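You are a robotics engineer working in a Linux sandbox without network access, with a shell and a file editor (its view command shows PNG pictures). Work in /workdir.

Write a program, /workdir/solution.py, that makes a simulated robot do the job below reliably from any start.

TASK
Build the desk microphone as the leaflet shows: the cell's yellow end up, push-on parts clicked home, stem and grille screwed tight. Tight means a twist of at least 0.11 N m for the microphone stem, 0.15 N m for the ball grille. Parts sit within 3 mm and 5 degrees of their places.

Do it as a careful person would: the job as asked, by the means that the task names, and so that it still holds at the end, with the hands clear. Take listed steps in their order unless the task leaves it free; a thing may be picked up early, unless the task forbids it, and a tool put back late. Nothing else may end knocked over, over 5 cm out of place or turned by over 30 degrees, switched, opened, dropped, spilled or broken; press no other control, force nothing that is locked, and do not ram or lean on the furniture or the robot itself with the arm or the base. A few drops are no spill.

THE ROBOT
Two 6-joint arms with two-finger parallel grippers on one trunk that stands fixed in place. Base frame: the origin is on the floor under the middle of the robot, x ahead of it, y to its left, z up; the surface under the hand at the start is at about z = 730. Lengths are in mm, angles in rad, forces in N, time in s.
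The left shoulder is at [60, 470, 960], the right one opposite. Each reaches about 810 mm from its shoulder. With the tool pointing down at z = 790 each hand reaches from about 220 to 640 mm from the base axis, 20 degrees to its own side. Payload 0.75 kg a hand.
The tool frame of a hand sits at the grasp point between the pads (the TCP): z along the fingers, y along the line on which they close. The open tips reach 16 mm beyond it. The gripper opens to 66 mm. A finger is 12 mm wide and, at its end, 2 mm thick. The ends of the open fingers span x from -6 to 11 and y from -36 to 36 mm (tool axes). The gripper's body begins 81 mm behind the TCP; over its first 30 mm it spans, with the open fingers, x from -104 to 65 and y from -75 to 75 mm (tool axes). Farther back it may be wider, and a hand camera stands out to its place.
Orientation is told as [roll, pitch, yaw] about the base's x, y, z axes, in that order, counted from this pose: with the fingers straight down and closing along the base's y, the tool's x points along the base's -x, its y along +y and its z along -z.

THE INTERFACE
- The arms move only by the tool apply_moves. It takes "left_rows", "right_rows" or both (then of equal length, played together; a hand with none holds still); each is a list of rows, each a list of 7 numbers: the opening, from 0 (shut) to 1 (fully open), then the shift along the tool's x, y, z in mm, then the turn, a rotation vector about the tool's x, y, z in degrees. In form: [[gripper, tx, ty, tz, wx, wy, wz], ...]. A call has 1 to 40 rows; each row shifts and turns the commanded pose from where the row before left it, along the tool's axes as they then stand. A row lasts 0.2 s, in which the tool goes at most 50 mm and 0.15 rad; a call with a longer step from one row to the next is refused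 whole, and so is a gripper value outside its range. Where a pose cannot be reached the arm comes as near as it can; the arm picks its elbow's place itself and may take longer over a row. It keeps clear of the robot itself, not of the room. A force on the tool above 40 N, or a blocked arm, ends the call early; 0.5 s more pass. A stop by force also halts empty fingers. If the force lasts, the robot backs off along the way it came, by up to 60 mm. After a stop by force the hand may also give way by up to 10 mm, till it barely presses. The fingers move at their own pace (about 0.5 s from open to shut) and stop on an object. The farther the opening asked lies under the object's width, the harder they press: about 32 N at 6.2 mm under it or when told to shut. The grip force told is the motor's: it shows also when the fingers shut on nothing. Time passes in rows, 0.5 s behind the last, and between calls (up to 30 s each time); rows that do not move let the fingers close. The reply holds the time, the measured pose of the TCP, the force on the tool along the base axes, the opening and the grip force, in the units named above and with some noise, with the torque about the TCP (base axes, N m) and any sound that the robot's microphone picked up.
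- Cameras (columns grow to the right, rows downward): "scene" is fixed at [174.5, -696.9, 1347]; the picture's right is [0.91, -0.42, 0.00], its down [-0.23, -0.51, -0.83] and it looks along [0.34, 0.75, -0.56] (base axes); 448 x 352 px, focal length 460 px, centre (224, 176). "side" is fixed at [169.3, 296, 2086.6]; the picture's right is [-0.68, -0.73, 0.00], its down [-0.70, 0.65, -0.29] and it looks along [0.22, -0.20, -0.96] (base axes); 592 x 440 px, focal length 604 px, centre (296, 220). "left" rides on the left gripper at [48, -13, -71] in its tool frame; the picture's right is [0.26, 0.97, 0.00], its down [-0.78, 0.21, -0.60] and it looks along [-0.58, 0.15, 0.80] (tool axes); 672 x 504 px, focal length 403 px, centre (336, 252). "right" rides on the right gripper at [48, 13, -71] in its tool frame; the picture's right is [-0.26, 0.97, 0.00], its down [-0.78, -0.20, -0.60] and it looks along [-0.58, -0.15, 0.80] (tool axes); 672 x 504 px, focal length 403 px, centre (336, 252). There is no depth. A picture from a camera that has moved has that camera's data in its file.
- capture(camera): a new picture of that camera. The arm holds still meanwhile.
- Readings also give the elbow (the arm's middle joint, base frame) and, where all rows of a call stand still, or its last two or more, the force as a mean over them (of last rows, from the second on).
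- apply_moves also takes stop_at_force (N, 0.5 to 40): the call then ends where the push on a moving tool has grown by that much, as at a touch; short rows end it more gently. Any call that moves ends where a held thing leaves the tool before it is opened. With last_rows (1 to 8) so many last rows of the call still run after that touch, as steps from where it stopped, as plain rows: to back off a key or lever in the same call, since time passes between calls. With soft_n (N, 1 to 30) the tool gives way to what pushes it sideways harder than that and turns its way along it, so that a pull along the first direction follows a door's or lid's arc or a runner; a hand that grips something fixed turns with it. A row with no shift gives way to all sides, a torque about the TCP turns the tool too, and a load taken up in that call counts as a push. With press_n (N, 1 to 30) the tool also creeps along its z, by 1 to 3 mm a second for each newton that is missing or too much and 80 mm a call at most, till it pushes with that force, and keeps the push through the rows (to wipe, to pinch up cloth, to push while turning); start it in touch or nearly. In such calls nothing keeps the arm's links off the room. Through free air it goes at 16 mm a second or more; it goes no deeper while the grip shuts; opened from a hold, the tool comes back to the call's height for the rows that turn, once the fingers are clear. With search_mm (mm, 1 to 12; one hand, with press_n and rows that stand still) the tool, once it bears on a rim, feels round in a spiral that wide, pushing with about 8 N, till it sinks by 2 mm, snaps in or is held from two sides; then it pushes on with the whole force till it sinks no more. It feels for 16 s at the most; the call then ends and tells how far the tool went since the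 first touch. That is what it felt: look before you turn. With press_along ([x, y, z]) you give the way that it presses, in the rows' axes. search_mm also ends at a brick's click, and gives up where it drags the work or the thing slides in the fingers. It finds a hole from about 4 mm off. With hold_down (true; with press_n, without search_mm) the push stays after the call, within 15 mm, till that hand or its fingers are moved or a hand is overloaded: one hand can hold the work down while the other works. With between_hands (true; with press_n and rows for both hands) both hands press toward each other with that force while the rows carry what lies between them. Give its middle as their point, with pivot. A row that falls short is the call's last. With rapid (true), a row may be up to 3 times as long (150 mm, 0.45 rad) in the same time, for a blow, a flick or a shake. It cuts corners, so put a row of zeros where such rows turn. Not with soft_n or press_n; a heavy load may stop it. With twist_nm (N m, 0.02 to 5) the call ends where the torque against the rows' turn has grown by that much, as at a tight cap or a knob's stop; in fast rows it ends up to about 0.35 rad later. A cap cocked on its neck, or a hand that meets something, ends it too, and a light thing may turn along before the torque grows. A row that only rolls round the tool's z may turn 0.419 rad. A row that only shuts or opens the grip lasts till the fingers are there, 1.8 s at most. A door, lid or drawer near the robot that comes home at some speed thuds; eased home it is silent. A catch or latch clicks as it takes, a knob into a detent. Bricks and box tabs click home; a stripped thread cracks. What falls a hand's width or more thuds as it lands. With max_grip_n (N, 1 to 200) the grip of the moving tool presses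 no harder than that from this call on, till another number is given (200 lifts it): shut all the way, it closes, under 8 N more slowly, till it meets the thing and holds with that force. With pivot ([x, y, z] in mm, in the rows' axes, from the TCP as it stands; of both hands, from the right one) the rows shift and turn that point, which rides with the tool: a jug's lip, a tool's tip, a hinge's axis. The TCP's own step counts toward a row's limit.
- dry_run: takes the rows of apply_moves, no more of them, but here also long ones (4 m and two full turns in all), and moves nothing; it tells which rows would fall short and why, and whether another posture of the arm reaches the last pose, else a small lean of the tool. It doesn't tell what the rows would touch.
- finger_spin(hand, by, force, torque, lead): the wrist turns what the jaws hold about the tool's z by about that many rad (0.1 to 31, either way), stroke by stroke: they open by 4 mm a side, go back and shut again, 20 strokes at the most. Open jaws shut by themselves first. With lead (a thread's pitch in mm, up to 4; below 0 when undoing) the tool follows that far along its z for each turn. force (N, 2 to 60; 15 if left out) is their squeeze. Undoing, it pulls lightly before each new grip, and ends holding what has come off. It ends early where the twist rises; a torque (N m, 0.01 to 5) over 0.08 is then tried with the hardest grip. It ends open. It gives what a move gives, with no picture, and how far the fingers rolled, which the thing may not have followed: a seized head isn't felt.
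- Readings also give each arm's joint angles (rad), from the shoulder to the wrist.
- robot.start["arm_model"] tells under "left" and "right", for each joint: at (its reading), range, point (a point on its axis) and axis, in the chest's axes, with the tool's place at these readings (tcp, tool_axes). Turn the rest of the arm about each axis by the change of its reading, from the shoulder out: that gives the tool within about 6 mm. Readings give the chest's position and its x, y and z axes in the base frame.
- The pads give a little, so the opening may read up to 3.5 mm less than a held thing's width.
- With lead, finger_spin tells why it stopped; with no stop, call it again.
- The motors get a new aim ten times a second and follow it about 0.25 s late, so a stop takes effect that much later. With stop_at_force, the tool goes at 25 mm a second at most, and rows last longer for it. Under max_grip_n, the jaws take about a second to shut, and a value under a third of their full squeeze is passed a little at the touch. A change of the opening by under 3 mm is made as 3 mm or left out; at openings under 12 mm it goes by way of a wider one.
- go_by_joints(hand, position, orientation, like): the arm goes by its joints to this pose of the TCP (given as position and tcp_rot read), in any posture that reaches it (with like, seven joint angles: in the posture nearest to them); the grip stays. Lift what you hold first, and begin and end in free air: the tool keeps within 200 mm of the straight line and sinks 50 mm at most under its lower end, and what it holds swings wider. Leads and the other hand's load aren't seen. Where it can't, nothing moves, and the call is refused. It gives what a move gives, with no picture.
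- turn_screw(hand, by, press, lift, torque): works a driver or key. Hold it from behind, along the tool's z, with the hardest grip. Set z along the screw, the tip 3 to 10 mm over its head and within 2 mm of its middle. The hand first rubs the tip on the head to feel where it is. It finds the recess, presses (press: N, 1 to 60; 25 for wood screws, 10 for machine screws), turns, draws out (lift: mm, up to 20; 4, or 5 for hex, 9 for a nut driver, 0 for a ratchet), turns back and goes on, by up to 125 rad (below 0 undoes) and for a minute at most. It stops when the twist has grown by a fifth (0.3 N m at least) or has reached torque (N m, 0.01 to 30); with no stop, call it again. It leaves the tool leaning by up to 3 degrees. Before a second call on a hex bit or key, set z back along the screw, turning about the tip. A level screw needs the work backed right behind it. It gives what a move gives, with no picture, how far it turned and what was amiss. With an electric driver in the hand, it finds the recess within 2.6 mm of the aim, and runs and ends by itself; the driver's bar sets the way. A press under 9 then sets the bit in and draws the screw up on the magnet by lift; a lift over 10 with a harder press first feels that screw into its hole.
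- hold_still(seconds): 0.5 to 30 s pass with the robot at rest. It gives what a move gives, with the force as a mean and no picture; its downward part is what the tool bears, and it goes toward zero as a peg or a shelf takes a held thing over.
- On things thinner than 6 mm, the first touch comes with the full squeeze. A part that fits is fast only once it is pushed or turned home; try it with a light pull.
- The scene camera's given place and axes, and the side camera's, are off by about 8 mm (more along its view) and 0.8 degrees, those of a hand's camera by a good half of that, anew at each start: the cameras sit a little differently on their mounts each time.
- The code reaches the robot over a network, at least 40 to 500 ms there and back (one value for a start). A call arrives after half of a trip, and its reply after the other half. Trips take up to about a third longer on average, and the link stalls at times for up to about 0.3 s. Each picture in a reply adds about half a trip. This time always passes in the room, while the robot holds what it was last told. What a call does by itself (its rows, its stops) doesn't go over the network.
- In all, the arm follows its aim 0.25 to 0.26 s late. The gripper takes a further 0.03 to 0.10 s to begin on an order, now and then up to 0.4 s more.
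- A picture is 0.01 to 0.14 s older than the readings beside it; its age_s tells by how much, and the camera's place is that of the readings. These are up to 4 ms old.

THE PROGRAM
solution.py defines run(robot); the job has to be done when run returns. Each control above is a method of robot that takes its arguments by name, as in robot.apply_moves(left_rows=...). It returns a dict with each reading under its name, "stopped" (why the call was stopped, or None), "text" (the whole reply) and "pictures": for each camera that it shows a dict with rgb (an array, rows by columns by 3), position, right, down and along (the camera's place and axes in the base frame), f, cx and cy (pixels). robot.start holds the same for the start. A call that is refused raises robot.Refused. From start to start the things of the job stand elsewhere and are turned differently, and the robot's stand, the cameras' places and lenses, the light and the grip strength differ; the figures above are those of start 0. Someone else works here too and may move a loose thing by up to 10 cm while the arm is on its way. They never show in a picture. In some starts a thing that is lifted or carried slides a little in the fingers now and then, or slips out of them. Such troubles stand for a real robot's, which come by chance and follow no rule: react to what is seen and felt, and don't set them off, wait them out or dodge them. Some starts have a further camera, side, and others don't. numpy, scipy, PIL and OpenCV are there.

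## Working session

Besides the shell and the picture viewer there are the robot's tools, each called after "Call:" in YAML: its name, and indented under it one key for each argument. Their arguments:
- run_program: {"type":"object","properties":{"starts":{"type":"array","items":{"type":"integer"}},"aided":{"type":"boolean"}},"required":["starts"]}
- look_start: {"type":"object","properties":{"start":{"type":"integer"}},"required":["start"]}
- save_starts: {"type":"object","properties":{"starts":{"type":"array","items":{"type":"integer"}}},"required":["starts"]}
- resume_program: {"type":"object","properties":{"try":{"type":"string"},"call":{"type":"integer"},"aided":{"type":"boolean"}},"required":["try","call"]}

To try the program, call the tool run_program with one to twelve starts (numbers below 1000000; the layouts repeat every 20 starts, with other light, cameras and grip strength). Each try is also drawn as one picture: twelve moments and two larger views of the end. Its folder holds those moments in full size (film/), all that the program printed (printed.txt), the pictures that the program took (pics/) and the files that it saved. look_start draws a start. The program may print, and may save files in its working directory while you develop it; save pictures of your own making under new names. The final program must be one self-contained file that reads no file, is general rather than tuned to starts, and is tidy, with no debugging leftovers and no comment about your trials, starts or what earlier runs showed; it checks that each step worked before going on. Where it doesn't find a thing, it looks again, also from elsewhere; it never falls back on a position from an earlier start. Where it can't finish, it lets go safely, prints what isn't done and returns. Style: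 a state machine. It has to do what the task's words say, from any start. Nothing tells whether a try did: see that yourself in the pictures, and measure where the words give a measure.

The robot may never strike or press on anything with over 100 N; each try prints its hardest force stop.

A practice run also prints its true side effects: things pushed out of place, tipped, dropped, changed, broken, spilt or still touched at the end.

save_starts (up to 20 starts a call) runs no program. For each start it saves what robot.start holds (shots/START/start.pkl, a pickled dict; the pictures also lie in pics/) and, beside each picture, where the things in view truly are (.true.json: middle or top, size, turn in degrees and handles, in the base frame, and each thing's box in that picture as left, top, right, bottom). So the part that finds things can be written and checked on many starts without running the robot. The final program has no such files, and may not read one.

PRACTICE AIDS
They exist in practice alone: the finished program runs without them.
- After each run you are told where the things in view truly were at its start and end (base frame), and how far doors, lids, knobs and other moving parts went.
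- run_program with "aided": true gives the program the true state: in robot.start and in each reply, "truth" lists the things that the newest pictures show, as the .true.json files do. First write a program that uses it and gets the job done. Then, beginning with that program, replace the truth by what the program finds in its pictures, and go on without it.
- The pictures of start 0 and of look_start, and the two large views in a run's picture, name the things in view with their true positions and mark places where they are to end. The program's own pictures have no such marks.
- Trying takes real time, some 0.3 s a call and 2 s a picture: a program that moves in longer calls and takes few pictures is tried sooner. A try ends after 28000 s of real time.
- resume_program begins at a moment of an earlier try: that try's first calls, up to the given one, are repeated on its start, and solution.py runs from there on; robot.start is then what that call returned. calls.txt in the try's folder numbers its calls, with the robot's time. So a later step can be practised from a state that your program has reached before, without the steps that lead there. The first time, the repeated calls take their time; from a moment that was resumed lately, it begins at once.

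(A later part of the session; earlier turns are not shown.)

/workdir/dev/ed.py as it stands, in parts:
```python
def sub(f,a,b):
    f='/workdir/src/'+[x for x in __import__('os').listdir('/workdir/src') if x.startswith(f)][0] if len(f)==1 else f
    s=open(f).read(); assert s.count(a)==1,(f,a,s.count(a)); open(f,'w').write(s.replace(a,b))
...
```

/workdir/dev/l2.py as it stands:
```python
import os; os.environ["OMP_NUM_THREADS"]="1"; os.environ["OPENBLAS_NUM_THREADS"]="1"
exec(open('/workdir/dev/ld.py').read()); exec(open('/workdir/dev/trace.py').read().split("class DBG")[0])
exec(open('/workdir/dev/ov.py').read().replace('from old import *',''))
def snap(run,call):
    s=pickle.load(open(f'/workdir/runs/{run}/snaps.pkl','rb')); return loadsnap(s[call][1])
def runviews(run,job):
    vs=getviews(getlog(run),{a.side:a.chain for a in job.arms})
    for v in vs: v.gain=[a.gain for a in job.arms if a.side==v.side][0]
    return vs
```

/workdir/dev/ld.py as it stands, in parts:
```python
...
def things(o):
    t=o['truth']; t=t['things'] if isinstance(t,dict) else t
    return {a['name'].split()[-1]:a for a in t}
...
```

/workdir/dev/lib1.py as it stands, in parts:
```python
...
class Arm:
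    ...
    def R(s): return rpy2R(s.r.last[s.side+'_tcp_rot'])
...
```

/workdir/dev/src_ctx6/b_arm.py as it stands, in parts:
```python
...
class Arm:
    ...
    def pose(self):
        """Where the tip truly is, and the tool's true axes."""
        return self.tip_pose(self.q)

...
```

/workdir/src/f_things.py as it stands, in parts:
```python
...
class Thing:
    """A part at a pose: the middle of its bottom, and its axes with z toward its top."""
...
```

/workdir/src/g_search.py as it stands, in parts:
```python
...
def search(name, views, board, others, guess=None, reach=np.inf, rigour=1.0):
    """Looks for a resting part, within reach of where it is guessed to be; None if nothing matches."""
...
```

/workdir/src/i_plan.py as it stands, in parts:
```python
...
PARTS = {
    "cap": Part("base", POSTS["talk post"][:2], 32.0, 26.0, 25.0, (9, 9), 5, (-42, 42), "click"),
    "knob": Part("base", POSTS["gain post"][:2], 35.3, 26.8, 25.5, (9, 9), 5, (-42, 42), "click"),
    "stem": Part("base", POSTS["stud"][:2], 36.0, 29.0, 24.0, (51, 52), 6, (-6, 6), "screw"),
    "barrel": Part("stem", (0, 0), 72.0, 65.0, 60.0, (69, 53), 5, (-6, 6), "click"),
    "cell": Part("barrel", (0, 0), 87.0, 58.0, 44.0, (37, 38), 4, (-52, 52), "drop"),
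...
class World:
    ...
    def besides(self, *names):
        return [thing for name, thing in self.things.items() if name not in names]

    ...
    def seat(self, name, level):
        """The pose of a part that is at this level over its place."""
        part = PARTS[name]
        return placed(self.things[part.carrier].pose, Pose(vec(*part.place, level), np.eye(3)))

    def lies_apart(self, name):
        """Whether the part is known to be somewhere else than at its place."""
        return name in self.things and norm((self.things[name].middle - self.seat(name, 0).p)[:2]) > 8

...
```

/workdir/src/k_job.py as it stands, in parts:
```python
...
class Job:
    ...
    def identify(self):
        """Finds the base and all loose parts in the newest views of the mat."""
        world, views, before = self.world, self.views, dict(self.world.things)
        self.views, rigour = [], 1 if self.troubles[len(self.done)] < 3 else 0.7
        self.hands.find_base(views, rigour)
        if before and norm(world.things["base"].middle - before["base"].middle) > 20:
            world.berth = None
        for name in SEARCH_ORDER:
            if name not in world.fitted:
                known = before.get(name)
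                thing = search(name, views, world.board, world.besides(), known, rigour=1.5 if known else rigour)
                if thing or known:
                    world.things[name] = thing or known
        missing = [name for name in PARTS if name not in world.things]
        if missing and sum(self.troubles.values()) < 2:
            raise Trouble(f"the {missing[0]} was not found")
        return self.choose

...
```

Call:
run_program:
  starts: [2,5]
  aided: true

```text
start 2: the program ran to its end; ended at 1918 s after 1283 calls; force stops 0; side effects: none; picture: runs/059_start2/film.png
truly, at the start (base frame, mm): microphone cell middle [324.0, -19.0, 765.0], turned -107.0 degrees; channel colour ring middle [319.0, -293.0, 745.0], turned -103.0 degrees; gain wheel knob middle [525.0, 195.0, 748.0], turned 148.0 degrees; talk button cap middle [409.0, 322.0, 748.0], turned 71.0 degrees; microphone stem middle [305.0, 279.0, 750.0], turned -114.0 degrees; microphone barrel middle [400.0, 250.0, 756.0], turned -81.0 degrees; ball grille middle [543.0, -322.0, 768.0], turned 130.0 degrees; microphone capsule middle [464.0, -160.0, 753.0], turned -147.0 degrees; microphone base middle [423.0, -50.0, 758.0], turned -90.0 degrees; microphone work board middle [478.0, -50.0, 750.0], turned -90.0 degrees; microphone leaflet middle [642.0, -50.0, 873.0], turned -90.0 degrees
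truly, at the end (base frame, mm): microphone cell middle [292.0, 49.0, 893.0], turned 88.0 degrees; channel colour ring middle [292.0, 49.0, 889.0], turned 89.0 degrees; gain wheel knob middle [239.0, 51.0, 774.0], turned 43.0 degrees; talk button cap middle [267.0, 2.0, 773.0], turned -80.0 degrees; microphone stem middle [293.0, 49.0, 800.0], turned 108.0 degrees; microphone barrel middle [293.0, 50.0, 868.0], turned -95.0 degrees; ball grille middle [292.0, 50.0, 922.0], turned 115.0 degrees
The microphone is built.

start 5: the program ran to its end; ended at 1891 s after 1235 calls; force stops 0; side effects: none; picture: runs/059_start5/film.png
truly, at the start (base frame, mm): microphone cell middle [315.0, -240.0, 765.0], turned 123.0 degrees; channel colour ring middle [496.0, -143.0, 745.0], turned -10.0 degrees; gain wheel knob middle [401.0, 316.0, 748.0], turned 76.0 degrees; talk button cap middle [350.0, -128.0, 748.0], turned -48.0 degrees; microphone stem middle [352.0, 328.0, 750.0], turned 140.0 degrees; microphone barrel middle [321.0, 139.0, 756.0], turned -126.0 degrees; ball grille middle [466.0, -317.0, 768.0], turned -21.0 degrees; microphone capsule middle [416.0, -125.0, 753.0], turned -9.0 degrees; microphone base middle [423.0, 0.0, 758.0], turned -90.0 degrees; microphone work board middle [478.0, 0.0, 750.0], turned -90.0 degrees; microphone leaflet middle [642.0, 0.0, 873.0], turned -90.0 degrees
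truly, at the end (base frame, mm): microphone cell middle [310.0, 44.0, 893.0], turned -74.0 degrees; channel colour ring middle [311.0, 45.0, 889.0], turned 63.0 degrees; gain wheel knob middle [257.0, 40.0, 774.0], turned 31.0 degrees; talk button cap middle [290.0, -6.0, 773.0], turned 73.0 degrees; microphone stem middle [311.0, 44.0, 800.0], turned -168.0 degrees; microphone barrel middle [311.0, 44.0, 868.0], turned 8.0 degrees; ball grille middle [311.0, 45.0, 922.0], turned 75.0 degrees
The microphone is built.
```

```bash
cd /workdir; dev/sum.sh 059; for s in 2 5; do echo ---- $s; grep "TROUBLE\|LOSE\|search.*NONE\|push\|END\|heard" runs/059_start$s/dbg.txt | cut -c1-170; done
```

```text
--- 059_start2
| cell@60: F D | @99: drag | cap@130: F O [175 lost on purpose] R SV C P C | knob@230: F O [270 lost on purpose] R SV C P C | stem@327: F D F O [401 lost on purpose] R SV C S C | barrel@505: F D F O [580 lost on purpose] R SV C ST C ST C P C ST C | cell@707: F O [758 lost on purpose] R SV C | ring@792: F O [849 lost on purpose] R SV C | capsule@883: F O [929 lost on purpose] R SV C P C | grille@994: F O [1039 lost on purpose] R SV C S C ST C ST C finish t=1911 n=1280
   END cap:z+0 knob:z+0 stem:z+0 barrel:z+0,xy+0+1,t1 cell:z+0,t1 ring:z+0,t1 capsule:z+0,t1 grille:z+0,xy-1+1,t1
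--- 059_start5
| barrel@60: F D | @98: drag | cap@127: F O [169 lost on purpose] R SV C P C | knob@226: F O [264 lost on purpose] R SV C P C | stem@323: F D F D F O [431 lost on purpose] R SV F F [464 there is no way to take the stem] R SV C S C | barrel@583: F O [634 lost on purpose] R SV C P C | cell@693: F O [735 lost on purpose] R SV C | ring@769: F O [830 lost on purpose] R SV C | capsule@864: F O [902 lost on purpose] R SV C P C | grille@973: F O [1031 lost on purpose] R SV C S C ST C finish t=1884 n=1232
   END cap:z+0 knob:z+0 stem:z+0 barrel:z+0,xy+0+0,t1 cell:z+0,t1 ring:z+0,t1 capsule:z+0,t1 grille:z+0,xy+0+1,t1
---- 2
  96   push r 4N miss [ 0.9 -1.2  8.2] n7 clicks 0 F[-0.9 -3.1  6.2] w12.7 
 173   push l 4N miss [ 0.   0.9 -0.1] n3 clicks 0 F[-3.6  5.6  8. ] w20.9 
 173   LOSE cap
 175   !! TROUBLE lost on purpose @ push2 < offer
 222   push r 30N miss [0. 0. 7.] n5 clicks 1 F[0.5 1.1 8.6] w0.0 
 268   push l 4N miss [ 0.1  0.6 -0.9] n5 clicks 1 F[-1.4  3.5  3.9] w19.9 
 268   LOSE knob
 270   !! TROUBLE lost on purpose @ push2 < offer
 319   push r 30N miss [ 0.2 -1.   7.1] n7 clicks 2 F[ 0.   0.9 16.6] w0.0 
 360   push l 4N miss [ 0.3 -0.5  7.9] n6 clicks 2 F[-2.7  2.  14.4] w19.4 
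 399   push l 4N miss [-0.2  1.1 -0.6] n3 clicks 2 F[-1.6  5.8  4.5] w19.8 
 399   LOSE stem
 401   !! TROUBLE lost on purpose @ push2 < offer
 428   search stem NONE 0.0865044281209422 true [293.  49. 805.] tilt 0 yaw 89.0 (2.8s)
 536   push l 4N miss [ 0.1 -0.2  8.5] n7 clicks 2 F[-4.7  5.9  8.7] w30.6 
 578   push l 4N miss [0.1 0.5 0.2] n4 clicks 2 F[-0.9  2.8  4.8] w23.5 
 578   LOSE barrel
 580   !! TROUBLE lost on purpose @ push2 < offer
 607   search barrel NONE 0.03077140104356612 true [293.  49. 874.] tilt 0 yaw -117.0 (4.3s)
 676   push r 30N miss [-1.2 -1.6  6.3] n6 clicks 3 F[ 1.1  0.5 14.1] w23.5 
 756   push r 4N miss [-0.3  0.9  0.9] n15 clicks 3 F[-1.3  0.5 11.5] w12.7 
 756   LOSE cell
 758   !! TROUBLE lost on purpose @ push2 < offer
 787   search cell NONE 0.052272510957900135 true [292.  49. 893.] tilt 1 yaw 77.0 (3.6s)
 847   push r 4N miss [0.5 0.9 0.5] n18 clicks 3 F[-0.8 -4.7  7.8] w33.8 
 847   LOSE ring
 849   !! TROUBLE lost on purpose @ push2 < offer
 878   search ring NONE 0.030411803230525534 true [292.  49. 889.] tilt 0 yaw 77.0 
 927   push r 4N miss [0.6 1.1 1.3] n7 clicks 3 F[ 0.8  2.2 10.2] w22.8 
 927   LOSE capsule
 929   !! TROUBLE lost on purpose @ push2 < offer
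 958   search capsule NONE 0.019607197540523324 true [293.  49. 919.] tilt 0 yaw -161.0 (3.7s)
 986   push r 30N miss [-0.7 -1.3  6.3] n8 clicks 4 F[ 0.2 -1.6 20.1] w0.0 
1037   push r 4N miss [-0.8 -0.   1.5] n14 clicks 4 F[ 0.3  1.  12.5] w44.4 
1037   LOSE grille
1039   !! TROUBLE lost on purpose @ push2 < offer
1068   search grille NONE 0.05212804550055915 true [294.  51. 927.] tilt 1 yaw 126.0 (6.3s)
1283 END base true [274.  39. 758.] tilt 0 yaw -61.0
1283 END cap true [267.   2. 773.] tilt 0 yaw -80.0
1283 END knob true [239.  51. 774.] tilt 0 yaw 43.0
1283 END stem true [293.  49. 800.] tilt 0 yaw 108.0
1283 END barrel true [293.  50. 868.] tilt 1 yaw -95.0
1283 END cell true [292.  49. 893.] tilt 1 yaw 88.0
1283 END ring true [292.  49. 889.] tilt 1 yaw 89.0
1283 END capsule true [292.  50. 918.] tilt 1 yaw -149.0
1283 END grille true [292.  50. 922.] tilt 1 yaw 115.0
---- 5
  95   push l 4N miss [-1.1  0.3 11.2] n4 clicks 0 F[-2.6  0.7 14.8] w31.2 
 167   push r 4N miss [-0.6 -0.5 -0.3] n3 clicks 0 F[-1.5 -1.9  3.2] w20.4 
 167   LOSE cap
 169   !! TROUBLE lost on purpose @ push2 < offer
 218   push r 30N miss [0.5 0.9 6.2] n5 clicks 1 F[-1.1 -2.8  9.5] w0.0 
 262   push l 4N miss [ 0.6  0.2 -0.9] n5 clicks 1 F[-3.2  7.5  4.4] w20.4 
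 262   LOSE knob
 264   !! TROUBLE lost on purpose @ push2 < offer
 315   push r 30N miss [-0.2  1.2  6.8] n9 clicks 2 F[ 1.1  4.6 17.3] w0.0 
 354   push l 4N miss [-1.3  1.3  9.6] n5 clicks 2 F[-4.6  3.8 14.2] w19.4 
 388   push l 4N miss [ 0.5 -0.1  9.8] n4 clicks 2 F[ 0.   1.7 14.6] w19.4 
 429   push l 4N miss [ 0.4  0.3 -0.3] n6 clicks 2 F[0.3 0.1 6.5] w19.8 
 429   LOSE stem
 431   !! TROUBLE lost on purpose @ push2 < offer
 464   !! TROUBLE there is no way to take the stem @ fetch
 491   search stem NONE 0.05309723336450822 true [311.  43. 805.] tilt 0 yaw -178.0 (3.1s)
 632   push l 4N miss [0.2 0.2 1.1] n7 clicks 2 F[-2.1  2.2  7.2] w24.0 
 632   LOSE barrel
 634   !! TROUBLE lost on purpose @ push2 < offer
 661   search barrel NONE 0.02930617525806799 true [310.  43. 873.] tilt 0 yaw -13.0 (4.1s)
 685   push r 30N miss [-2.5 -0.4  3.8] n7 clicks 3 F[-0.4 -0.3 14.4] w28.8 
 733   push r 4N miss [-0.6  0.4 -0.7] n12 clicks 3 F[0.2 0.5 2.9] w12.6 
 733   LOSE cell
 735   !! TROUBLE lost on purpose @ push2 < offer
 764   search cell NONE 0.12355391761512018 true [309.  42. 893.] tilt 2 yaw -88.0 (3.2s)
 828   push r 4N miss [0.1 1.  0.2] n30 clicks 3 F[0.1 1.3 2.2] w33.0 
 828   LOSE ring
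 830   !! TROUBLE lost on purpose @ push2 < offer
 859   search ring NONE 0.05887680941033513 true [309.  42. 889.] tilt 2 yaw 48.0 (2.9s)
 900   push r 4N miss [ 0.8  2.  -0. ] n10 clicks 3 F[1.5 3.7 7.8] w22.8 
 900   LOSE capsule
 902   !! TROUBLE lost on purpose @ push2 < offer
 931   search capsule NONE 0.03373453927725363 true [309.  43. 919.] tilt 1 yaw 65.0 (4.7s)
 965   push r 30N miss [ 0.1 -2.2  5.5] n15 clicks 4 F[ 2.1  2.  31.3] w0.0 
1029   push r 4N miss [-1.9  1.1  1.9] n22 clicks 4 F[-1.1  0.5  7. ] w44.4 
1029   LOSE grille
1031   !! TROUBLE lost on purpose @ push2 < offer
1060   search grille NONE 0.04213913592923167 true [312.  46. 927.] tilt 2 yaw 85.0 (5.2s)
1235 END base true [293.  31. 758.] tilt 0 yaw -54.0
1235 END cap true [290.  -6. 773.] tilt 0 yaw 73.0
1235 END knob true [257.  40. 774.] tilt 0 yaw 31.0
1235 END stem true [311.  44. 800.] tilt 0 yaw -168.0
1235 END barrel true [311.  44. 868.] tilt 1 yaw 8.0
1235 END cell true [310.  44. 893.] tilt 1 yaw -74.0
1235 END ring true [311.  45. 889.] tilt 1 yaw 63.0
1235 END capsule true [311.  45. 918.] tilt 1 yaw 79.0
1235 END grille true [311.  45. 922.] tilt 1 yaw 75.0
```

```bash
cd /workdir; awk '$1>=431 && $1<=500' runs/059_start5/dbg.txt | cut -c1-200; awk '$1>=323 && $1<=395' runs/059_start5/dbg.txt | grep -v lower| cut -c1-200
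```

```text
 431   !! TROUBLE lost on purpose @ push2 < offer
 431 == recover stem t=653
 435 == survey stem t=657
 458 == identify stem t=692
 458   align x3 base [293.   25.3 753. ] ax [0. 0. 1.] moved [1.  1.3 1. ] e0.45 c0.88 n716 m0.38 true [293.  30. 758.] tilt 0 yaw -55.0 
 458   align x3 base [293.   25.4 753.4] ax [0. 0. 1.] moved [1.  1.4 1.4] e0.25 c0.50 n669 m0.12 true [293.  30. 758.] tilt 0 yaw -55.0 
 458   align x3 base [293.   25.3 753.4] ax [0. 0. 1.] moved [1.  1.3 1.4] e0.26 c0.49 n694 m0.13 true [293.  30. 758.] tilt 0 yaw -55.0 
 458   align x3 base [293.   25.3 753. ] ax [0. 0. 1.] moved [1.  1.3 1. ] e0.45 c0.88 n716 m0.38 true [293.  30. 758.] tilt 0 yaw -55.0 
 458   align x3 base [293.   25.3 753.4] ax [0. 0. 1.] moved [-0.1 -0.1  0.3] e0.44 c0.87 n713 m0.37 true [293.  30. 758.] tilt 0 yaw -55.0 
 458   align x3 base [293.   25.3 753.1] ax [0. 0. 1.] moved [-0.5  0.4  0.2] e0.45 c0.87 n716 m0.38 true [293.  30. 758.] tilt 0 yaw -55.0 
 458   align x3 base [293.2  25.4 753.7] ax [0. 0. 1.] moved [-0.3  0.4  0.8] e0.26 c0.51 n688 m0.12 true [293.  30. 758.] tilt 0 yaw -55.0 
 458   align x3 base [293.   25.4 753.6] ax [0. 0. 1.] moved [-0.5  0.5  0.7] e0.25 c0.50 n670 m0.12 true [293.  30. 758.] tilt 0 yaw -55.0 
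 458   align x3 base [293.   25.3 753.1] ax [0. 0. 1.] moved [-0.5  0.4  0.2] e0.45 c0.87 n716 m0.38 true [293.  30. 758.] tilt 0 yaw -55.0 
 458   align x3 base [293.   25.3 753.3] ax [0. 0. 1.] moved [-0.  -0.   0.2] e0.44 c0.87 n713 m0.37 true [293.  30. 758.] tilt 0 yaw -55.0 
 458   search barrel [266.6 205.  786.1] ax [0. 0. 1.] e0.40 c0.58 n364 m0.21 true [266. 210. 783.] tilt 0 yaw 1.0 (3.8s)
 458   search grille [ 462.9 -322.5  767.4] ax [0. 0. 1.] e0.42 c0.94 n236 m0.35 true [ 466. -317.  768.] tilt 0 yaw -21.0 (6.3s)
 458   search stem [310.3 -17.3 798.5] ax [0. 0. 1.] e0.22 c0.67 n168 m0.13 true [311.  43. 805.] tilt 0 yaw -178.0 (3.2s)
 458   search ring [ 495.3 -148.1  745.1] ax [0. 0. 1.] e0.63 c0.91 n211 m0.50 true [ 496. -143.  745.] tilt 0 yaw -10.0 (2.8s)
 458   search cell [ 313.7 -243.7  763.6] ax [0. 0. 1.] e0.55 c0.73 n269 m0.36 true [ 315. -240.  765.] tilt 0 yaw 123.0 (3.6s)
 458   search capsule [ 415.1 -130.1  753.2] ax [0. 0. 1.] e0.47 c0.63 n284 m0.27 true [ 416. -125.  753.] tilt 0 yaw -9.0 (4.2s)
 458 == choose stem t=692
 458 == fetch stem t=692
 458   plan stem left cost 0.2 lean 0 open 37 q [ 1.11  0.84  1.07 -0.07  1.25  0.  ] 
 464   search stem [261.1   3.6 774.2] ax [ 0.314 -0.949 -0.001] e0.09 c0.96 n145 m0.07 true [311.  43. 805.] tilt 0 yaw -178.0 
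 464 == choose stem t=731
 464 == fetch stem t=731
 464   plan stem NONE 
 464   !! TROUBLE there is no way to take the stem @ fetch
 464 == recover stem t=731
 468 == survey stem t=736
 491 == identify stem t=770
 491   align x3 base [293.3  25.2 753. ] ax [0. 0. 1.] moved [1.3 1.2 1. ] e0.45 c0.89 n923 m0.39 true [293.  30. 758.] tilt 0 yaw -55.0 
 491   align x3 base [293.   25.5 753.4] ax [0. 0. 1.] moved [1.  1.5 1.4] e0.19 c0.45 n895 m0.09 true [293.  30. 758.] tilt 0 yaw -55.0 
 491   align x3 base [293.3  25.2 753.3] ax [0. 0. 1.] moved [1.3 1.2 1.3] e0.29 c0.45 n941 m0.13 true [293.  30. 758.] tilt 0 yaw -55.0 
 491   align x3 base [293.3  25.2 753. ] ax [0. 0. 1.] moved [1.3 1.2 1. ] e0.45 c0.89 n923 m0.39 true [293.  30. 758.] tilt 0 yaw -55.0 
 491   align x3 base [293.2  25.3 753.3] ax [0. 0. 1.] moved [-0.1  0.1  0.2] e0.45 c0.89 n923 m0.39 true [293.  30. 758.] tilt 0 yaw -55.0 
 491   align x3 base [293.3  25.3 753.2] ax [0. 0. 1.] moved [ 0.3  0.  -0.1] e0.45 c0.89 n923 m0.39 true [293.  30. 758.] tilt 0 yaw -55.0 
 491   align x3 base [293.4  25.2 753.5] ax [0. 0. 1.] moved [ 0.4 -0.1  0.1] e0.30 c0.45 n942 m0.13 true [293.  30. 758.] tilt 0 yaw -55.0 
 491   align x3 base [293.   25.5 753.6] ax [0. 0. 1.] moved [-0.   0.2  0.3] e0.21 c0.46 n912 m0.09 true [293.  30. 758.] tilt 0 yaw -55.0 
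 491   align x3 base [293.3  25.3 753.2] ax [0. 0. 1.] moved [ 0.3  0.  -0.1] e0.45 c0.89 n923 m0.39 true [293.  30. 758.] tilt 0 yaw -55.0 
 491   align x3 base [293.3  25.3 753.3] ax [0. 0. 1.] moved [-0.1  0.   0.1] e0.45 c0.89 n923 m0.39 true [293.  30. 758.] tilt 0 yaw -55.0 
 491   search barrel [266.5 204.9 785.8] ax [0. 0. 1.] e0.42 c0.70 n482 m0.27 true [266. 210. 783.] tilt 0 yaw 1.0 (4.4s)
 491   search grille [ 465.5 -323.3  764.5] ax [0. 0. 1.] e0.43 c0.94 n206 m0.35 true [ 466. -317.  768.] tilt 0 yaw -21.0 (6.1s)
 491   search stem NONE 0.05309723336450822 true [311.  43. 805.] tilt 0 yaw -178.0 (3.1s)
 491   search ring [ 495.9 -148.1  744.4] ax [0. 0. 1.] e0.66 c0.90 n187 m0.51 true [ 496. -143.  745.] tilt 0 yaw -10.0 (2.5s)
 491   search cell [ 314.3 -244.3  763.7] ax [0. 0. 1.] e0.58 c0.72 n245 m0.37 true [ 315. -240.  765.] tilt 0 yaw 123.0 (3.2s)
 491   search capsule [ 415.2 -130.4  753.1] ax [0. 0. 1.] e0.47 c0.60 n294 m0.25 true [ 416. -125.  753.] tilt 0 yaw -9.0 (3.8s)
 491 == choose stem t=770
 491 == check stem t=770
 496   align x4 base [294.5  26.1 751.6] ax [0. 0. 1.] moved [ 1.3  0.8 -1.7] e0.43 c0.92 n599 m0.38 true [293.  30. 758.] tilt 0 yaw -55.0 
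 496   align x1 stem [313.   39.1 802.6] ax [ 0.001 -0.     1.   ] moved [0.5 0.3 3. ] e0.42 c0.77 n337 m0.30 true [311.  43. 805.] tilt 0 yaw -178.0 
 496   align x1 stem [312.5  38.2 804.2] ax [ 0.001 -0.     1.   ] moved [-0.5 -0.8  1.5] e0.50 c0.78 n339 m0.36 true [311.  43. 805.] tilt 0 yaw -178.0 
 496 == screw stem t=808
 323   align x3 base [294.9  26.1 751.1] ax [0. 0. 1.] moved [ 0.   0.2 -0.4] e0.56 c0.97 n740 m0.52 true [293.  30. 758.] tilt 0 yaw -55.0 
 323   align x1 knob [259.1  35.3 772.8] ax [0. 0. 1.] moved [-0.1  0.1 -0.3] e0.69 c0.96 n169 m0.56 true [257.  39. 774.] tilt 0 yaw 31.0 
 323 == choose knob t=523
 323 == fetch stem t=523
 323   plan stem left cost 12.2 lean 19 open 37 q [ 0.52  0.53  1.98 -0.15  0.97 -0.19] 
 329   search stem [351.2 321.3 753.4] ax [-0.756  0.654 -0.002] e0.47 c0.94 n287 m0.40 true [350. 325. 750.] tilt 90 yaw -131.0 
 339   shut l stem at [338.9 331.9 753.1] F[ 2.2 -0.6  5.8] w19.4 grip 32.9 
 340   align(hand) x1 stem [-12.4   1.    4.1] ax [0.945 0.009 0.327] moved [-0.1  1.  -0. ] e0.45 c0.92 n225 m0.36 true [-9.6  3.   8.8] 
 340   align(hand) x1 stem [-12.3   1.    4. ] ax [0.947 0.005 0.322] moved [-0.   1.  -0.2] e0.44 c0.92 n223 m0.36 true [-9.6  3.   8.8] 
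 341 == carry stem t=548
 341   dest lay [388.  192.  752.5] cost 12.1 slant 109 
 341 == set_down stem t=548
 343   align(hand) x1 stem [-12.5   0.8   4.2] ax [0.944 0.016 0.328] moved [-0.1 -0.2  0.1] e0.42 c0.95 n226 m0.35 true [-8.7 -3.2  7.3] 
 343   align(hand) x1 stem [-12.6   0.8   4.3] ax [0.943 0.014 0.333] moved [-0.1 -0.1  0.2] e0.43 c0.95 n223 m0.36 true [-8.7 -3.2  7.3] 
 354   push l 4N miss [-1.3  1.3  9.6] n5 clicks 2 F[-4.6  3.8 14.2] w19.4 
 357 == choose stem t=565
 357 == fetch stem t=565
 357   plan stem left cost 3.7 lean 28 open 37 q [0.48 0.65 1.8  0.6  0.86 0.98] 
 362   search stem [377.1 179.9 752.5] ax [0.492 0.87  0.002] e0.47 c0.97 n298 m0.42 true [377. 185. 750.] tilt 90 yaw 150.0 
 371   shut l stem at [385.5 193.7 752.7] F[-3.4  0.7  3.7] w19.4 grip 32.7 
 372   align(hand) x1 stem [17.6  1.  17.5] ax [-0.887 -0.005 -0.463] moved [0.3 1.  0. ] e0.45 c0.94 n181 m0.36 true [12.6  3.2 18. ] 
 372   align(hand) x1 stem [15.4  0.8 20.2] ax [-0.867  0.012 -0.498] moved [-1.9  0.8  2.8] e0.42 c0.95 n189 m0.35 true [12.6  3.2 18. ] 
 373 == carry stem t=588
 373   dest stand [424.  168.  792.6] cost 3.4 slant -62 
 373 == set_down stem t=588
 375   align(hand) x1 stem [17.6  1.1 17.5] ax [-0.887 -0.002 -0.462] moved [-0.   0.1  0. ] e0.44 c0.86 n179 m0.33 true [17.8  5.  22.1] 
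 375   align(hand) x1 stem [17.4  1.2 17.8] ax [-0.881 -0.005 -0.472] moved [-0.3  0.1  0.3] e0.43 c0.86 n181 m0.32 true [17.8  5.  22.1] 
 388   push l 4N miss [ 0.5 -0.1  9.8] n4 clicks 2 F[ 0.   1.7 14.6] w19.4 
 391 == choose stem t=609
 391 == fetch stem t=609
 391   plan stem left cost 0.0 lean 0 open 37 q [ 0.7   0.63  1.54 -0.07  0.98  0.12] 
```

```bash
cd /workdir; cat > /tmp/e4.py <<'E'
exec(open('/workdir/dev/ed.py').read())
sub('k','''                known = before.get(name)
                thing = search(name, views, world.board, world.besides(), known, rigour=1.5 if known else rigour)
''','''                known = guess = before.get(name)
                if self.visits["offer", name] and not known:
                    guess = Thing(name, world.seat(name, PARTS[name].rests))
                thing = search(name, views, world.board, world.besides(), guess, rigour=1.5 if known else rigour)
''')
E
python /tmp/e4.py; cat > /tmp/u6.py <<'E'
exec(open('/workdir/dev/l2.py').read())
for run,a,b in (('059_start5',435,458),('059_start5',468,491),('059_start2',405,428),('059_start2',584,607),('056_start63',828,853)):
    job=snap(run,a); job.views=[v for v in runviews(run,job) if a<v.i<=b]; w=job.world
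    job.identify(); t=w.things.get(job.name); print(run,job.name,t and (t.middle,t.pose.R[:,2]),w.lies_apart(job.name),flush=True)
E
python /tmp/u6.py; cat src/b_arm.py
```

```text
059_start5 stem (array([310.9,  37.5, 805.8]), array([0., 0., 1.])) False
059_start5 stem (array([311.2,  37.4, 805.6]), array([0., 0., 1.])) False
059_start2 stem (array([295.6,  48.3, 805.2]), array([0., 0., 1.])) False
059_start2 barrel None False
056_start63 grille (array([ 569. , -169.6,  765.3]), array([ 0.4, -0.1, -0.9])) True


# ------------------------------------------------------------------ motion

HARDEST_READING = 35.0          # N; a push ends here, short of the robot's own stop
SURE_TOUCH = 20.0               # N; more than the joints' friction shows


def camera_pose(picture):
    return Pose(np.array(picture["position"]), np.array([picture[k] for k in ("right", "down", "along")]).T)


class Link:
    """The robot and its newest readings; `clicks` counts the fits heard to snap in and not to pop out."""

    def __init__(self, robot):
        self.robot, self.readings, self.clicks = robot, robot.start, 0

    def call(self, control, **arguments):
        try:
            reply = getattr(self.robot, control)(**arguments)
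        except self.robot.Refused as refusal:
            raise Trouble(f"{control} was refused: {refusal}")
        if "left_position" in reply:
            self.readings = reply
        heard = str(reply.get("heard") or "")
        self.clicks += heard.count("snap") - heard.count("pop")
        return reply


class Arm:
    """One arm, steered in joint space against the sag and friction of its joints.

    `tip` is the point, fixed in the tool, that the moves place; `aim` holds the
    joint angles last commanded and `goal` the pose that they were meant to give.
    `held` is the thing in the fingers, with its pose in the tool's axes.
    """

    def __init__(self, link, side):
        self.link, self.side, self.held = link, side, None
        self.read = self.chain = Chain(side)
        self.tip, self.trim, self.gain = np.zeros(3), np.zeros(6), np.ones(3)
        self.opening = min(self.width, FULL_OPENING)
        self.aim, self.goal, self.aim_known = self.q, self.pose, False
        self.read.camera = relative(self.pose, camera_pose(link.readings["pictures"][side]))

    def reading(self, name):
        return np.array(self.link.readings[f"{self.side}_{name}"], float)

    @property
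    def width(self):
        return float(self.reading("width"))

    @property
    def q(self):
        """The joint readings, sharpened by the finer reading of the TCP's pose."""
        q = np.delete(self.reading("joint angles"), 2)
        p, R = self.read.tool(q)
        axes = tool_axes(*np.degrees(self.reading("tcp_rot")))
        weight = 1 / np.repeat([50, 0.6], 3)
        A = np.vstack([self.read.jacobian(q, np.zeros(3)) * weight[:, None], np.eye(6)])
        b = np.r_[np.r_[self.reading("position") - p, rotvec(axes @ R.T)] * weight, np.zeros(6)]
        return q + np.linalg.lstsq(A, b, rcond=None)[0]

    @property
    def pose(self):
        """Where the tip truly is, and the tool's true axes."""
        return self.tip_pose(self.q)

    def holds(self):
        return self.held is not None and self.width > 6

    def tip_pose(self, q):
        p, R = self.chain.tool(q)
        return Pose(p + R @ self.tip, R)

    def use_tip(self, tip):
        self.goal, self.tip = Pose(self.goal.p + self.goal.R @ (tip - self.tip), self.goal.R), tip

    def joints(self, p, R):
        q = self.chain.joints(p - R @ self.tip, R)
        if not within_limits(q, 0.03):
            raise Trouble(f"the {self.side} arm cannot reach that far")
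        return q

    def compensate(self, q, motion):
        """The command that brings the joints to q when they arrive with this motion."""
        tool, (shoulder, _, elbow, wrist, *_), axes = self.read.links(q)
        hand = wrist + tool.R[:, 2] * 75
        masses = ((0.8, shoulder + 0.65 * (elbow - shoulder)), (1.1, (elbow + wrist) / 2), (1.1, hand))
        loads = [9.81e-3 * axes[1] @ np.cross(UP, sum(m * (c - pivot) for m, c in borne))
                 for pivot, borne in ((shoulder, masses), (elbow, masses[1:]))]
        sag = vec(0, 2.1 * loads[0], 2.3 * loads[1], 0, 0, 0)
        friction = vec(5, 4 + loads[0], 6.5, 2.5, 2, 4.3)
        return q + 1e-3 * (friction * np.clip(motion / 0.003, -1, 1) - sag) + self.trim

    def play(self, steps, **options):
        """Plays shifts and turns (in degrees) along the tool's axes."""
        rows = np.c_[np.full(len(steps), self.opening / FULL_OPENING), steps].tolist()
        for i in range(0, len(rows), 40):
            reply = self.link.call("apply_moves", **{self.side + "_rows": rows[i:i + 40]}, **options)
            if reply["stopped"]:
                self.aim, self.goal, self.trim, self.aim_known = self.q, self.pose, np.zeros(6), False
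                raise Stopped(f"the {self.side} arm was stopped: {reply['stopped']}")

    def send(self, stops, pace=35.0, rest=0):
        """Commands straight lines in joint space, at most `pace` mm a row, then `rest` still rows."""
        path = [self.aim]
        for a, b in zip([self.aim, *stops], stops):
            poses = [self.read.tool(q) for q in np.linspace(a, b, 9)]
            rows = 8 * max(max(norm(u.p - v.p) / pace, norm(rotvec(u.R.T @ v.R)) / 0.12)
                           for u, v in zip(poses, poses[1:]))
            path += list(np.linspace(a, b, int(rows) + 2)[1:])
        poses = [self.read.tool(q) for q in path]
        steps = [relative(a, b) for a, b in zip(poses, poses[1:])]
        self.play([[*p, *np.degrees(rotvec(R))] for p, R in steps] + [[0] * 6] * rest)
        self.aim = path[-1]

    def synchronise(self):
        """Makes the robot's commanded pose equal to `aim` again, as it is not after a stop."""
        q = self.compensate(self.q, 0)
        p, R = self.read.tool(q)
        try:
            reply = self.link.call("go_by_joints", hand=self.side, position=p.tolist(),
                                   orientation=Rotation.from_matrix(R @ DOWNWARD).as_euler("xyz").tolist(),
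                                   like=np.insert(q, 2, 0).tolist())
        except Trouble:
            return
        self.aim, self.aim_known = q, not reply["stopped"]

    def sweep(self, stops):
        """Goes through free air by these joint vectors, and comes to rest at the last."""
        self.trim = np.zeros(6)
        if not self.aim_known:
            self.synchronise()
        motions = np.diff([self.q, *stops], axis=0) / 5
        self.goal = self.tip_pose(stops[-1])
        self.send([self.compensate(q, motion) for q, motion in zip(stops, motions)], rest=2)
        if np.abs(self.q - stops[-1]).max() > 0.1:
            self.aim_known = False
            raise Trouble(f"the {self.side} arm did not get where it was sent")

    def glide(self, p, pace=15.0):
        """Moves the tip on a straight line, keeping the tool's axes."""
        start, R = self.goal
        path = [self.joints(point, R) for point in np.linspace(start, p, int(norm(p - start) / pace) + 2)]
        self.goal = Pose(p, R)
        self.send([self.compensate(b, b - a) for a, b in zip(path, path[1:])])

    def steer(self, p, gain):
        """Bends the wrist, whose joints stick least, so that the tip comes over p."""
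        J = self.chain.jacobian(self.q, self.tip)[:2, 3:5]
        change = gain * np.linalg.solve(J.T @ J + 40 ** 2 * np.eye(2), J.T @ (p - self.pose.p)[:2])
        self.trim[3:5] = np.clip(self.trim[3:5] + change, -0.1, 0.1)

    def advance(self, p):
        """Moves the tip to p, and trims the joints that trail for the next move."""
        self.glide(p)
        self.trim += 0.6 * np.clip(self.joints(*self.goal) - self.q, -0.02, 0.02)

    def lower(self, p, tolerance=0.7):
        """Brings the tip straight down onto p; returns how far above p it has come to rest."""
        owed, height = 0.0, self.pose.p[2] - p[2]
        for count in range(24):
            step = np.clip(0.45 * height, min(2.5, height), max(7, height - 25)) if height > 0.5 else 0
            if height - step > 12:
                self.advance(at_height(p, self.goal.p[2] - step))
            else:
                self.glide(at_height(p, self.goal.p[2] - step))
            miss = self.pose.p - p
            owed, height = max(0, owed + step - height + miss[2]), miss[2]
            blocked = owed > 10 or self.reading("ft_force")[2] > SURE_TOUCH
            if blocked or height < 0.5 and (norm(miss[:2]) < tolerance or count > 16):
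                break
            if height < 12:
                self.steer(p, 0.7)
        return height

    def bear(self, p, force):
        """Commands the tip to p, on its way down, with a downward push on top of that."""
        self.goal = Pose(p, self.goal.R)
        q = self.joints(*self.goal)
        deflection = 1e-3 * force * self.chain.jacobian(self.q, self.tip)[2] / JOINT_STIFFNESS
        self.send([self.compensate(q, q - self.joints(p + 3 * UP, self.goal.R)) - deflection])

    def wiggle(self):
        """Rolls the wrist to and fro about the tip, so that a part that bears on a rim slides off it."""
        J = self.chain.jacobian(self.q, self.tip)[:2]
        stroke = 0.25 * np.r_[0, 0, 0, np.linalg.solve(J[:, 3:5], -J[:, 5]), 1]
        self.send([self.aim + stroke * share for share in (1, -1, 1, -1, 0)])

    def push(self, p, most, axis=UP, wiggles=0):
        """Goes down an axis to p, or till a click, with up to `most` N; returns how far above p it ends."""
        force, lead, clicks = 0.0, np.clip(self.goal.p[2] - self.pose.p[2], -4, 4), self.link.clicks
        for _ in range(80):
            z = self.pose.p[2]
            if z < p[2] + 0.3 or self.link.clicks > clicks or self.reading("ft_force")[2] > HARDEST_READING:
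                break
            track = p + axis * (z - p[2])
            self.bear(at_height(track, z + lead - 2), force)
            self.steer(track, 0.4)
            if z - self.pose.p[2] > 1.2:
                force = max(0, force - 4)
            elif force < most:
                force += 2
            elif wiggles and z > p[2] + 2.5:
                self.wiggle()
                wiggles -= z - self.pose.p[2] < 1.5
            else:
                break
        return self.pose.p[2] - p[2]

    def relax(self):
        """Commands the posture that the arm has, so that it presses on nothing."""
        self.goal, self.trim = self.pose, np.zeros(6)
        self.send([self.compensate(self.q, 0)], pace=10)

    def roll(self, angle, pace=0.2):
        """Turns the tool clockwise about its z."""
        rows = int(abs(angle) / pace) + 1
        self.play([[0, 0, 0, 0, 0, np.degrees(angle / rows)]] * rows)
        step = Pose(np.zeros(3), rot_z(angle))
        self.aim, self.goal = self.read.joints(*placed(self.read.tool(self.aim), step)), placed(self.goal, step)

    def set_opening(self, opening, squeeze=200):
        self.opening = float(np.clip(opening, 0, FULL_OPENING))
        self.play([[0] * 6], max_grip_n=squeeze)

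    def look(self):
        picture = self.link.call("capture", camera=self.side)["pictures"][self.side]
        eye, q = camera_pose(picture), self.q
        R = eye.R @ self.read.camera.R.T
        told = self.read.joints(eye.p - R @ self.read.camera.p, R)
        if told is not None and np.abs(told - q).max() < 0.03:
            q = (q + told) / 2
        return View(picture, self.chain, q, self.width, self.gain)
```

```bash
cd /workdir; python /tmp/unused.py; awk 'length>120' src/*.py; cat src/*.py > solution.py; python -m pyflakes solution.py; md5sum solution.py
```

```text
unused def run
unused local prominence tally
36605cbbdba5f882be5883971bbab7fe  solution.py
python3.13: No module named pyflakes
```

Call:
run_program:
  starts: [121,122,123,124,126,127,128]

```text
start 121: the program ran to its end; ended at 1266 s after 864 calls; force stops 0; side effects: none; picture: runs/060_start121/film.png
truly, at the start (base frame, mm): microphone cell middle [501.0, -209.0, 765.0], turned -35.0 degrees; channel colour ring middle [339.0, -434.0, 745.0], turned 14.0 degrees; gain wheel knob middle [424.0, 266.0, 748.0], turned -56.0 degrees; talk button cap middle [378.0, 150.0, 748.0], turned 151.0 degrees; microphone stem middle [535.0, 208.0, 750.0], turned -117.0 degrees; microphone barrel middle [303.0, 257.0, 756.0], turned -4.0 degrees; ball grille middle [315.0, -235.0, 768.0], turned -74.0 degrees; microphone capsule middle [293.0, -88.0, 753.0], turned 137.0 degrees; microphone base middle [423.0, -100.0, 758.0], turned -90.0 degrees; microphone work board middle [478.0, -100.0, 750.0], turned -90.0 degrees; microphone leaflet middle [642.0, -100.0, 873.0], turned -90.0 degrees
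truly, at the end (base frame, mm): microphone cell middle [333.0, 62.0, 893.0], turned 76.0 degrees; channel colour ring middle [333.0, 63.0, 890.0], turned -155.0 degrees; gain wheel knob middle [295.0, 26.0, 774.0], turned -160.0 degrees; talk button cap middle [349.0, 11.0, 773.0], turned 92.0 degrees; microphone stem middle [334.0, 63.0, 800.0], turned 51.0 degrees; microphone barrel middle [334.0, 63.0, 868.0], turned 49.0 degrees; ball grille middle [333.0, 62.0, 922.0], turned 20.0 degrees; microphone capsule middle [333.0, 62.0, 918.0], turned -165.0 degrees
The microphone is built.

start 122: the program ran to its end; ended at 1145 s after 835 calls; force stops 0; side effects: none; picture: runs/060_start122/film.png
truly, at the start (base frame, mm): microphone cell middle [324.0, -19.0, 765.0], turned -107.0 degrees; channel colour ring middle [319.0, -293.0, 745.0], turned -103.0 degrees; gain wheel knob middle [525.0, 195.0, 748.0], turned 148.0 degrees; talk button cap middle [409.0, 322.0, 748.0], turned 71.0 degrees; microphone stem middle [305.0, 279.0, 750.0], turned -114.0 degrees; microphone barrel middle [400.0, 250.0, 756.0], turned -81.0 degrees; ball grille middle [543.0, -322.0, 768.0], turned 130.0 degrees; microphone capsule middle [464.0, -160.0, 753.0], turned -147.0 degrees; microphone base middle [423.0, -50.0, 758.0], turned -90.0 degrees; microphone work board middle [478.0, -50.0, 750.0], turned -90.0 degrees; microphone leaflet middle [642.0, -50.0, 873.0], turned -90.0 degrees
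truly, at the end (base frame, mm): channel colour ring middle [303.0, 46.0, 889.0], turned 73.0 degrees; gain wheel knob middle [249.0, 50.0, 774.0], turned -3.0 degrees; talk button cap middle [274.0, 0.0, 773.0], turned -81.0 degrees; microphone stem middle [303.0, 45.0, 800.0], turned 60.0 degrees; microphone barrel middle [303.0, 46.0, 868.0], turned 52.0 degrees; ball grille middle [303.0, 47.0, 922.0], turned 127.0 degrees; microphone capsule middle [303.0, 47.0, 918.0], turned -148.0 degrees
The microphone is built.

start 123: the program ran to its end; ended at 1157 s after 936 calls; force stops 0; side effects: none; picture: runs/060_start123/film.png
truly, at the start (base frame, mm): microphone cell middle [360.0, -150.0, 765.0], turned 176.0 degrees; channel colour ring middle [468.0, -262.0, 745.0], turned 94.0 degrees; gain wheel knob middle [487.0, 57.0, 748.0], turned -53.0 degrees; talk button cap middle [364.0, -74.0, 748.0], turned 66.0 degrees; microphone stem middle [353.0, 307.0, 750.0], turned -121.0 degrees; microphone barrel middle [442.0, 128.0, 756.0], turned 8.0 degrees; ball grille middle [556.0, -270.0, 768.0], turned 96.0 degrees; microphone capsule middle [510.0, -390.0, 753.0], turned -26.0 degrees; microphone base middle [473.0, -50.0, 758.0], turned -90.0 degrees; microphone work board middle [528.0, -50.0, 750.0], turned -90.0 degrees; microphone leaflet middle [692.0, -50.0, 873.0], turned -90.0 degrees
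truly, at the end (base frame, mm): microphone cell middle [354.0, 52.0, 893.0], turned 115.0 degrees; channel colour ring middle [355.0, 52.0, 889.0], turned -31.0 degrees; gain wheel knob middle [302.0, 62.0, 774.0], turned -83.0 degrees; talk button cap middle [322.0, 10.0, 773.0], turned 175.0 degrees; microphone stem middle [355.0, 52.0, 800.0], turned -97.0 degrees; microphone barrel middle [355.0, 52.0, 868.0], turned -163.0 degrees; ball grille middle [355.0, 53.0, 922.0], turned 178.0 degrees; microphone capsule middle [355.0, 53.0, 918.0], turned -56.0 degrees
The microphone is built.

start 124: the program ran to its end; ended at 1046 s after 827 calls; force stops 0; side effects: none; picture: runs/060_start124/film.png
truly, at the start (base frame, mm): microphone cell middle [467.0, 22.0, 765.0], turned -74.0 degrees; channel colour ring middle [387.0, -350.0, 745.0], turned 45.0 degrees; gain wheel knob middle [451.0, 276.0, 748.0], turned 14.0 degrees; talk button cap middle [457.0, 225.0, 748.0], turned 69.0 degrees; microphone stem middle [420.0, 82.0, 750.0], turned 119.0 degrees; microphone barrel middle [321.0, 233.0, 756.0], turned 45.0 degrees; ball grille middle [431.0, -449.0, 768.0], turned -84.0 degrees; microphone capsule middle [291.0, -384.0, 753.0], turned 120.0 degrees; microphone base middle [423.0, -100.0, 758.0], turned -90.0 degrees; microphone work board middle [478.0, -100.0, 750.0], turned -90.0 degrees; microphone leaflet middle [642.0, -100.0, 873.0], turned -90.0 degrees
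truly, at the end (base frame, mm): microphone cell middle [305.0, 42.0, 893.0], turned -66.0 degrees; channel colour ring middle [305.0, 42.0, 889.0], turned -71.0 degrees; gain wheel knob middle [259.0, 14.0, 774.0], turned 150.0 degrees; talk button cap middle [309.0, -12.0, 773.0], turned 39.0 degrees; microphone stem middle [306.0, 42.0, 800.0], turned 15.0 degrees; microphone barrel middle [306.0, 42.0, 868.0], turned -115.0 degrees; ball grille middle [306.0, 42.0, 922.0], turned 83.0 degrees; microphone capsule middle [306.0, 42.0, 918.0], turned -35.0 degrees
The microphone is built.

start 126: the program ran to its end; ended at 1039 s after 795 calls; force stops 0; side effects: none; picture: runs/060_start126/film.png
truly, at the start (base frame, mm): microphone cell middle [458.0, -102.0, 765.0], turned 99.0 degrees; channel colour ring middle [382.0, -187.0, 745.0], turned 142.0 degrees; gain wheel knob middle [457.0, 441.0, 748.0], turned 125.0 degrees; talk button cap middle [564.0, 356.0, 748.0], turned -31.0 degrees; microphone stem middle [440.0, 348.0, 750.0], turned -59.0 degrees; microphone barrel middle [516.0, 258.0, 756.0], turned -11.0 degrees; ball grille middle [531.0, -271.0, 768.0], turned 171.0 degrees; microphone capsule middle [554.0, -118.0, 753.0], turned -31.0 degrees; microphone base middle [473.0, 100.0, 758.0], turned -90.0 degrees; microphone work board middle [528.0, 100.0, 750.0], turned -90.0 degrees; microphone leaflet middle [692.0, 100.0, 873.0], turned -90.0 degrees
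truly, at the end (base frame, mm): microphone cell middle [359.0, 75.0, 893.0], turned 165.0 degrees; channel colour ring middle [358.0, 75.0, 889.0], turned -85.0 degrees; gain wheel knob middle [308.0, 96.0, 774.0], turned 124.0 degrees; talk button cap middle [316.0, 40.0, 773.0], turned -61.0 degrees; microphone stem middle [358.0, 74.0, 800.0], turned 0.0 degrees; microphone barrel middle [358.0, 75.0, 868.0], turned 81.0 degrees; ball grille middle [359.0, 75.0, 922.0], turned -82.0 degrees; microphone capsule middle [359.0, 75.0, 918.0], turned 40.0 degrees
The microphone is built.

start 127: the program ran to its end; ended at 1225 s after 823 calls; force stops 0; side effects: none; picture: runs/060_start127/film.png
truly, at the start (base frame, mm): microphone cell middle [273.0, -244.0, 765.0], turned -122.0 degrees; channel colour ring middle [443.0, -199.0, 745.0], turned 25.0 degrees; gain wheel knob middle [414.0, 202.0, 748.0], turned -179.0 degrees; talk button cap middle [380.0, 450.0, 748.0], turned 30.0 degrees; microphone stem middle [318.0, 461.0, 750.0], turned -161.0 degrees; microphone barrel middle [278.0, 253.0, 756.0], turned -166.0 degrees; ball grille middle [297.0, -23.0, 768.0], turned -120.0 degrees; microphone capsule middle [282.0, -139.0, 753.0], turned -119.0 degrees; microphone base middle [373.0, 100.0, 758.0], turned -90.0 degrees; microphone work board middle [428.0, 100.0, 750.0], turned -90.0 degrees; microphone leaflet middle [592.0, 100.0, 873.0], turned -90.0 degrees
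truly, at the end (base frame, mm): microphone cell middle [280.0, 102.0, 893.0], turned 159.0 degrees; channel colour ring middle [280.0, 102.0, 889.0], turned 152.0 degrees; gain wheel knob middle [226.0, 110.0, 774.0], turned 62.0 degrees; talk button cap middle [247.0, 58.0, 773.0], turned -91.0 degrees; microphone stem middle [279.0, 101.0, 800.0], turned -120.0 degrees; microphone barrel middle [280.0, 101.0, 868.0], turned -17.0 degrees; ball grille middle [280.0, 102.0, 922.0], turned 156.0 degrees; microphone capsule middle [280.0, 102.0, 918.0], turned -117.0 degrees; microphone base middle [259.0, 93.0, 758.0], turned -68.0 degrees
The microphone is built.

start 128: the program ran to its end; ended at 1179 s after 912 calls; force stops 0; side effects: none; picture: runs/060_start128/film.png
truly, at the start (base frame, mm): microphone cell middle [422.0, -274.0, 765.0], turned -163.0 degrees; channel colour ring middle [307.0, -46.0, 745.0], turned 21.0 degrees; gain wheel knob middle [374.0, 242.0, 748.0], turned 15.0 degrees; talk button cap middle [316.0, 81.0, 748.0], turned 116.0 degrees; microphone stem middle [302.0, 349.0, 750.0], turned 125.0 degrees; microphone barrel middle [469.0, 441.0, 756.0], turned -153.0 degrees; ball grille middle [505.0, -196.0, 768.0], turned 141.0 degrees; microphone capsule middle [486.0, -269.0, 753.0], turned 73.0 degrees; microphone base middle [423.0, 100.0, 758.0], turned -90.0 degrees; microphone work board middle [478.0, 100.0, 750.0], turned -90.0 degrees; microphone leaflet middle [642.0, 100.0, 873.0], turned -90.0 degrees
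truly, at the end (base frame, mm): microphone cell middle [304.0, 81.0, 893.0], turned 165.0 degrees; channel colour ring middle [305.0, 81.0, 890.0], turned -73.0 degrees; gain wheel knob middle [256.0, 106.0, 774.0], turned 46.0 degrees; talk button cap middle [260.0, 50.0, 773.0], turned 177.0 degrees; microphone stem middle [304.0, 80.0, 800.0], turned -7.0 degrees; microphone barrel middle [304.0, 81.0, 868.0], turned -70.0 degrees; ball grille middle [304.0, 81.0, 922.0], turned 100.0 degrees; microphone capsule middle [304.0, 81.0, 918.0], turned 42.0 degrees; microphone base middle [282.0, 79.0, 758.0], turned -87.0 degrees
The microphone is built.
```

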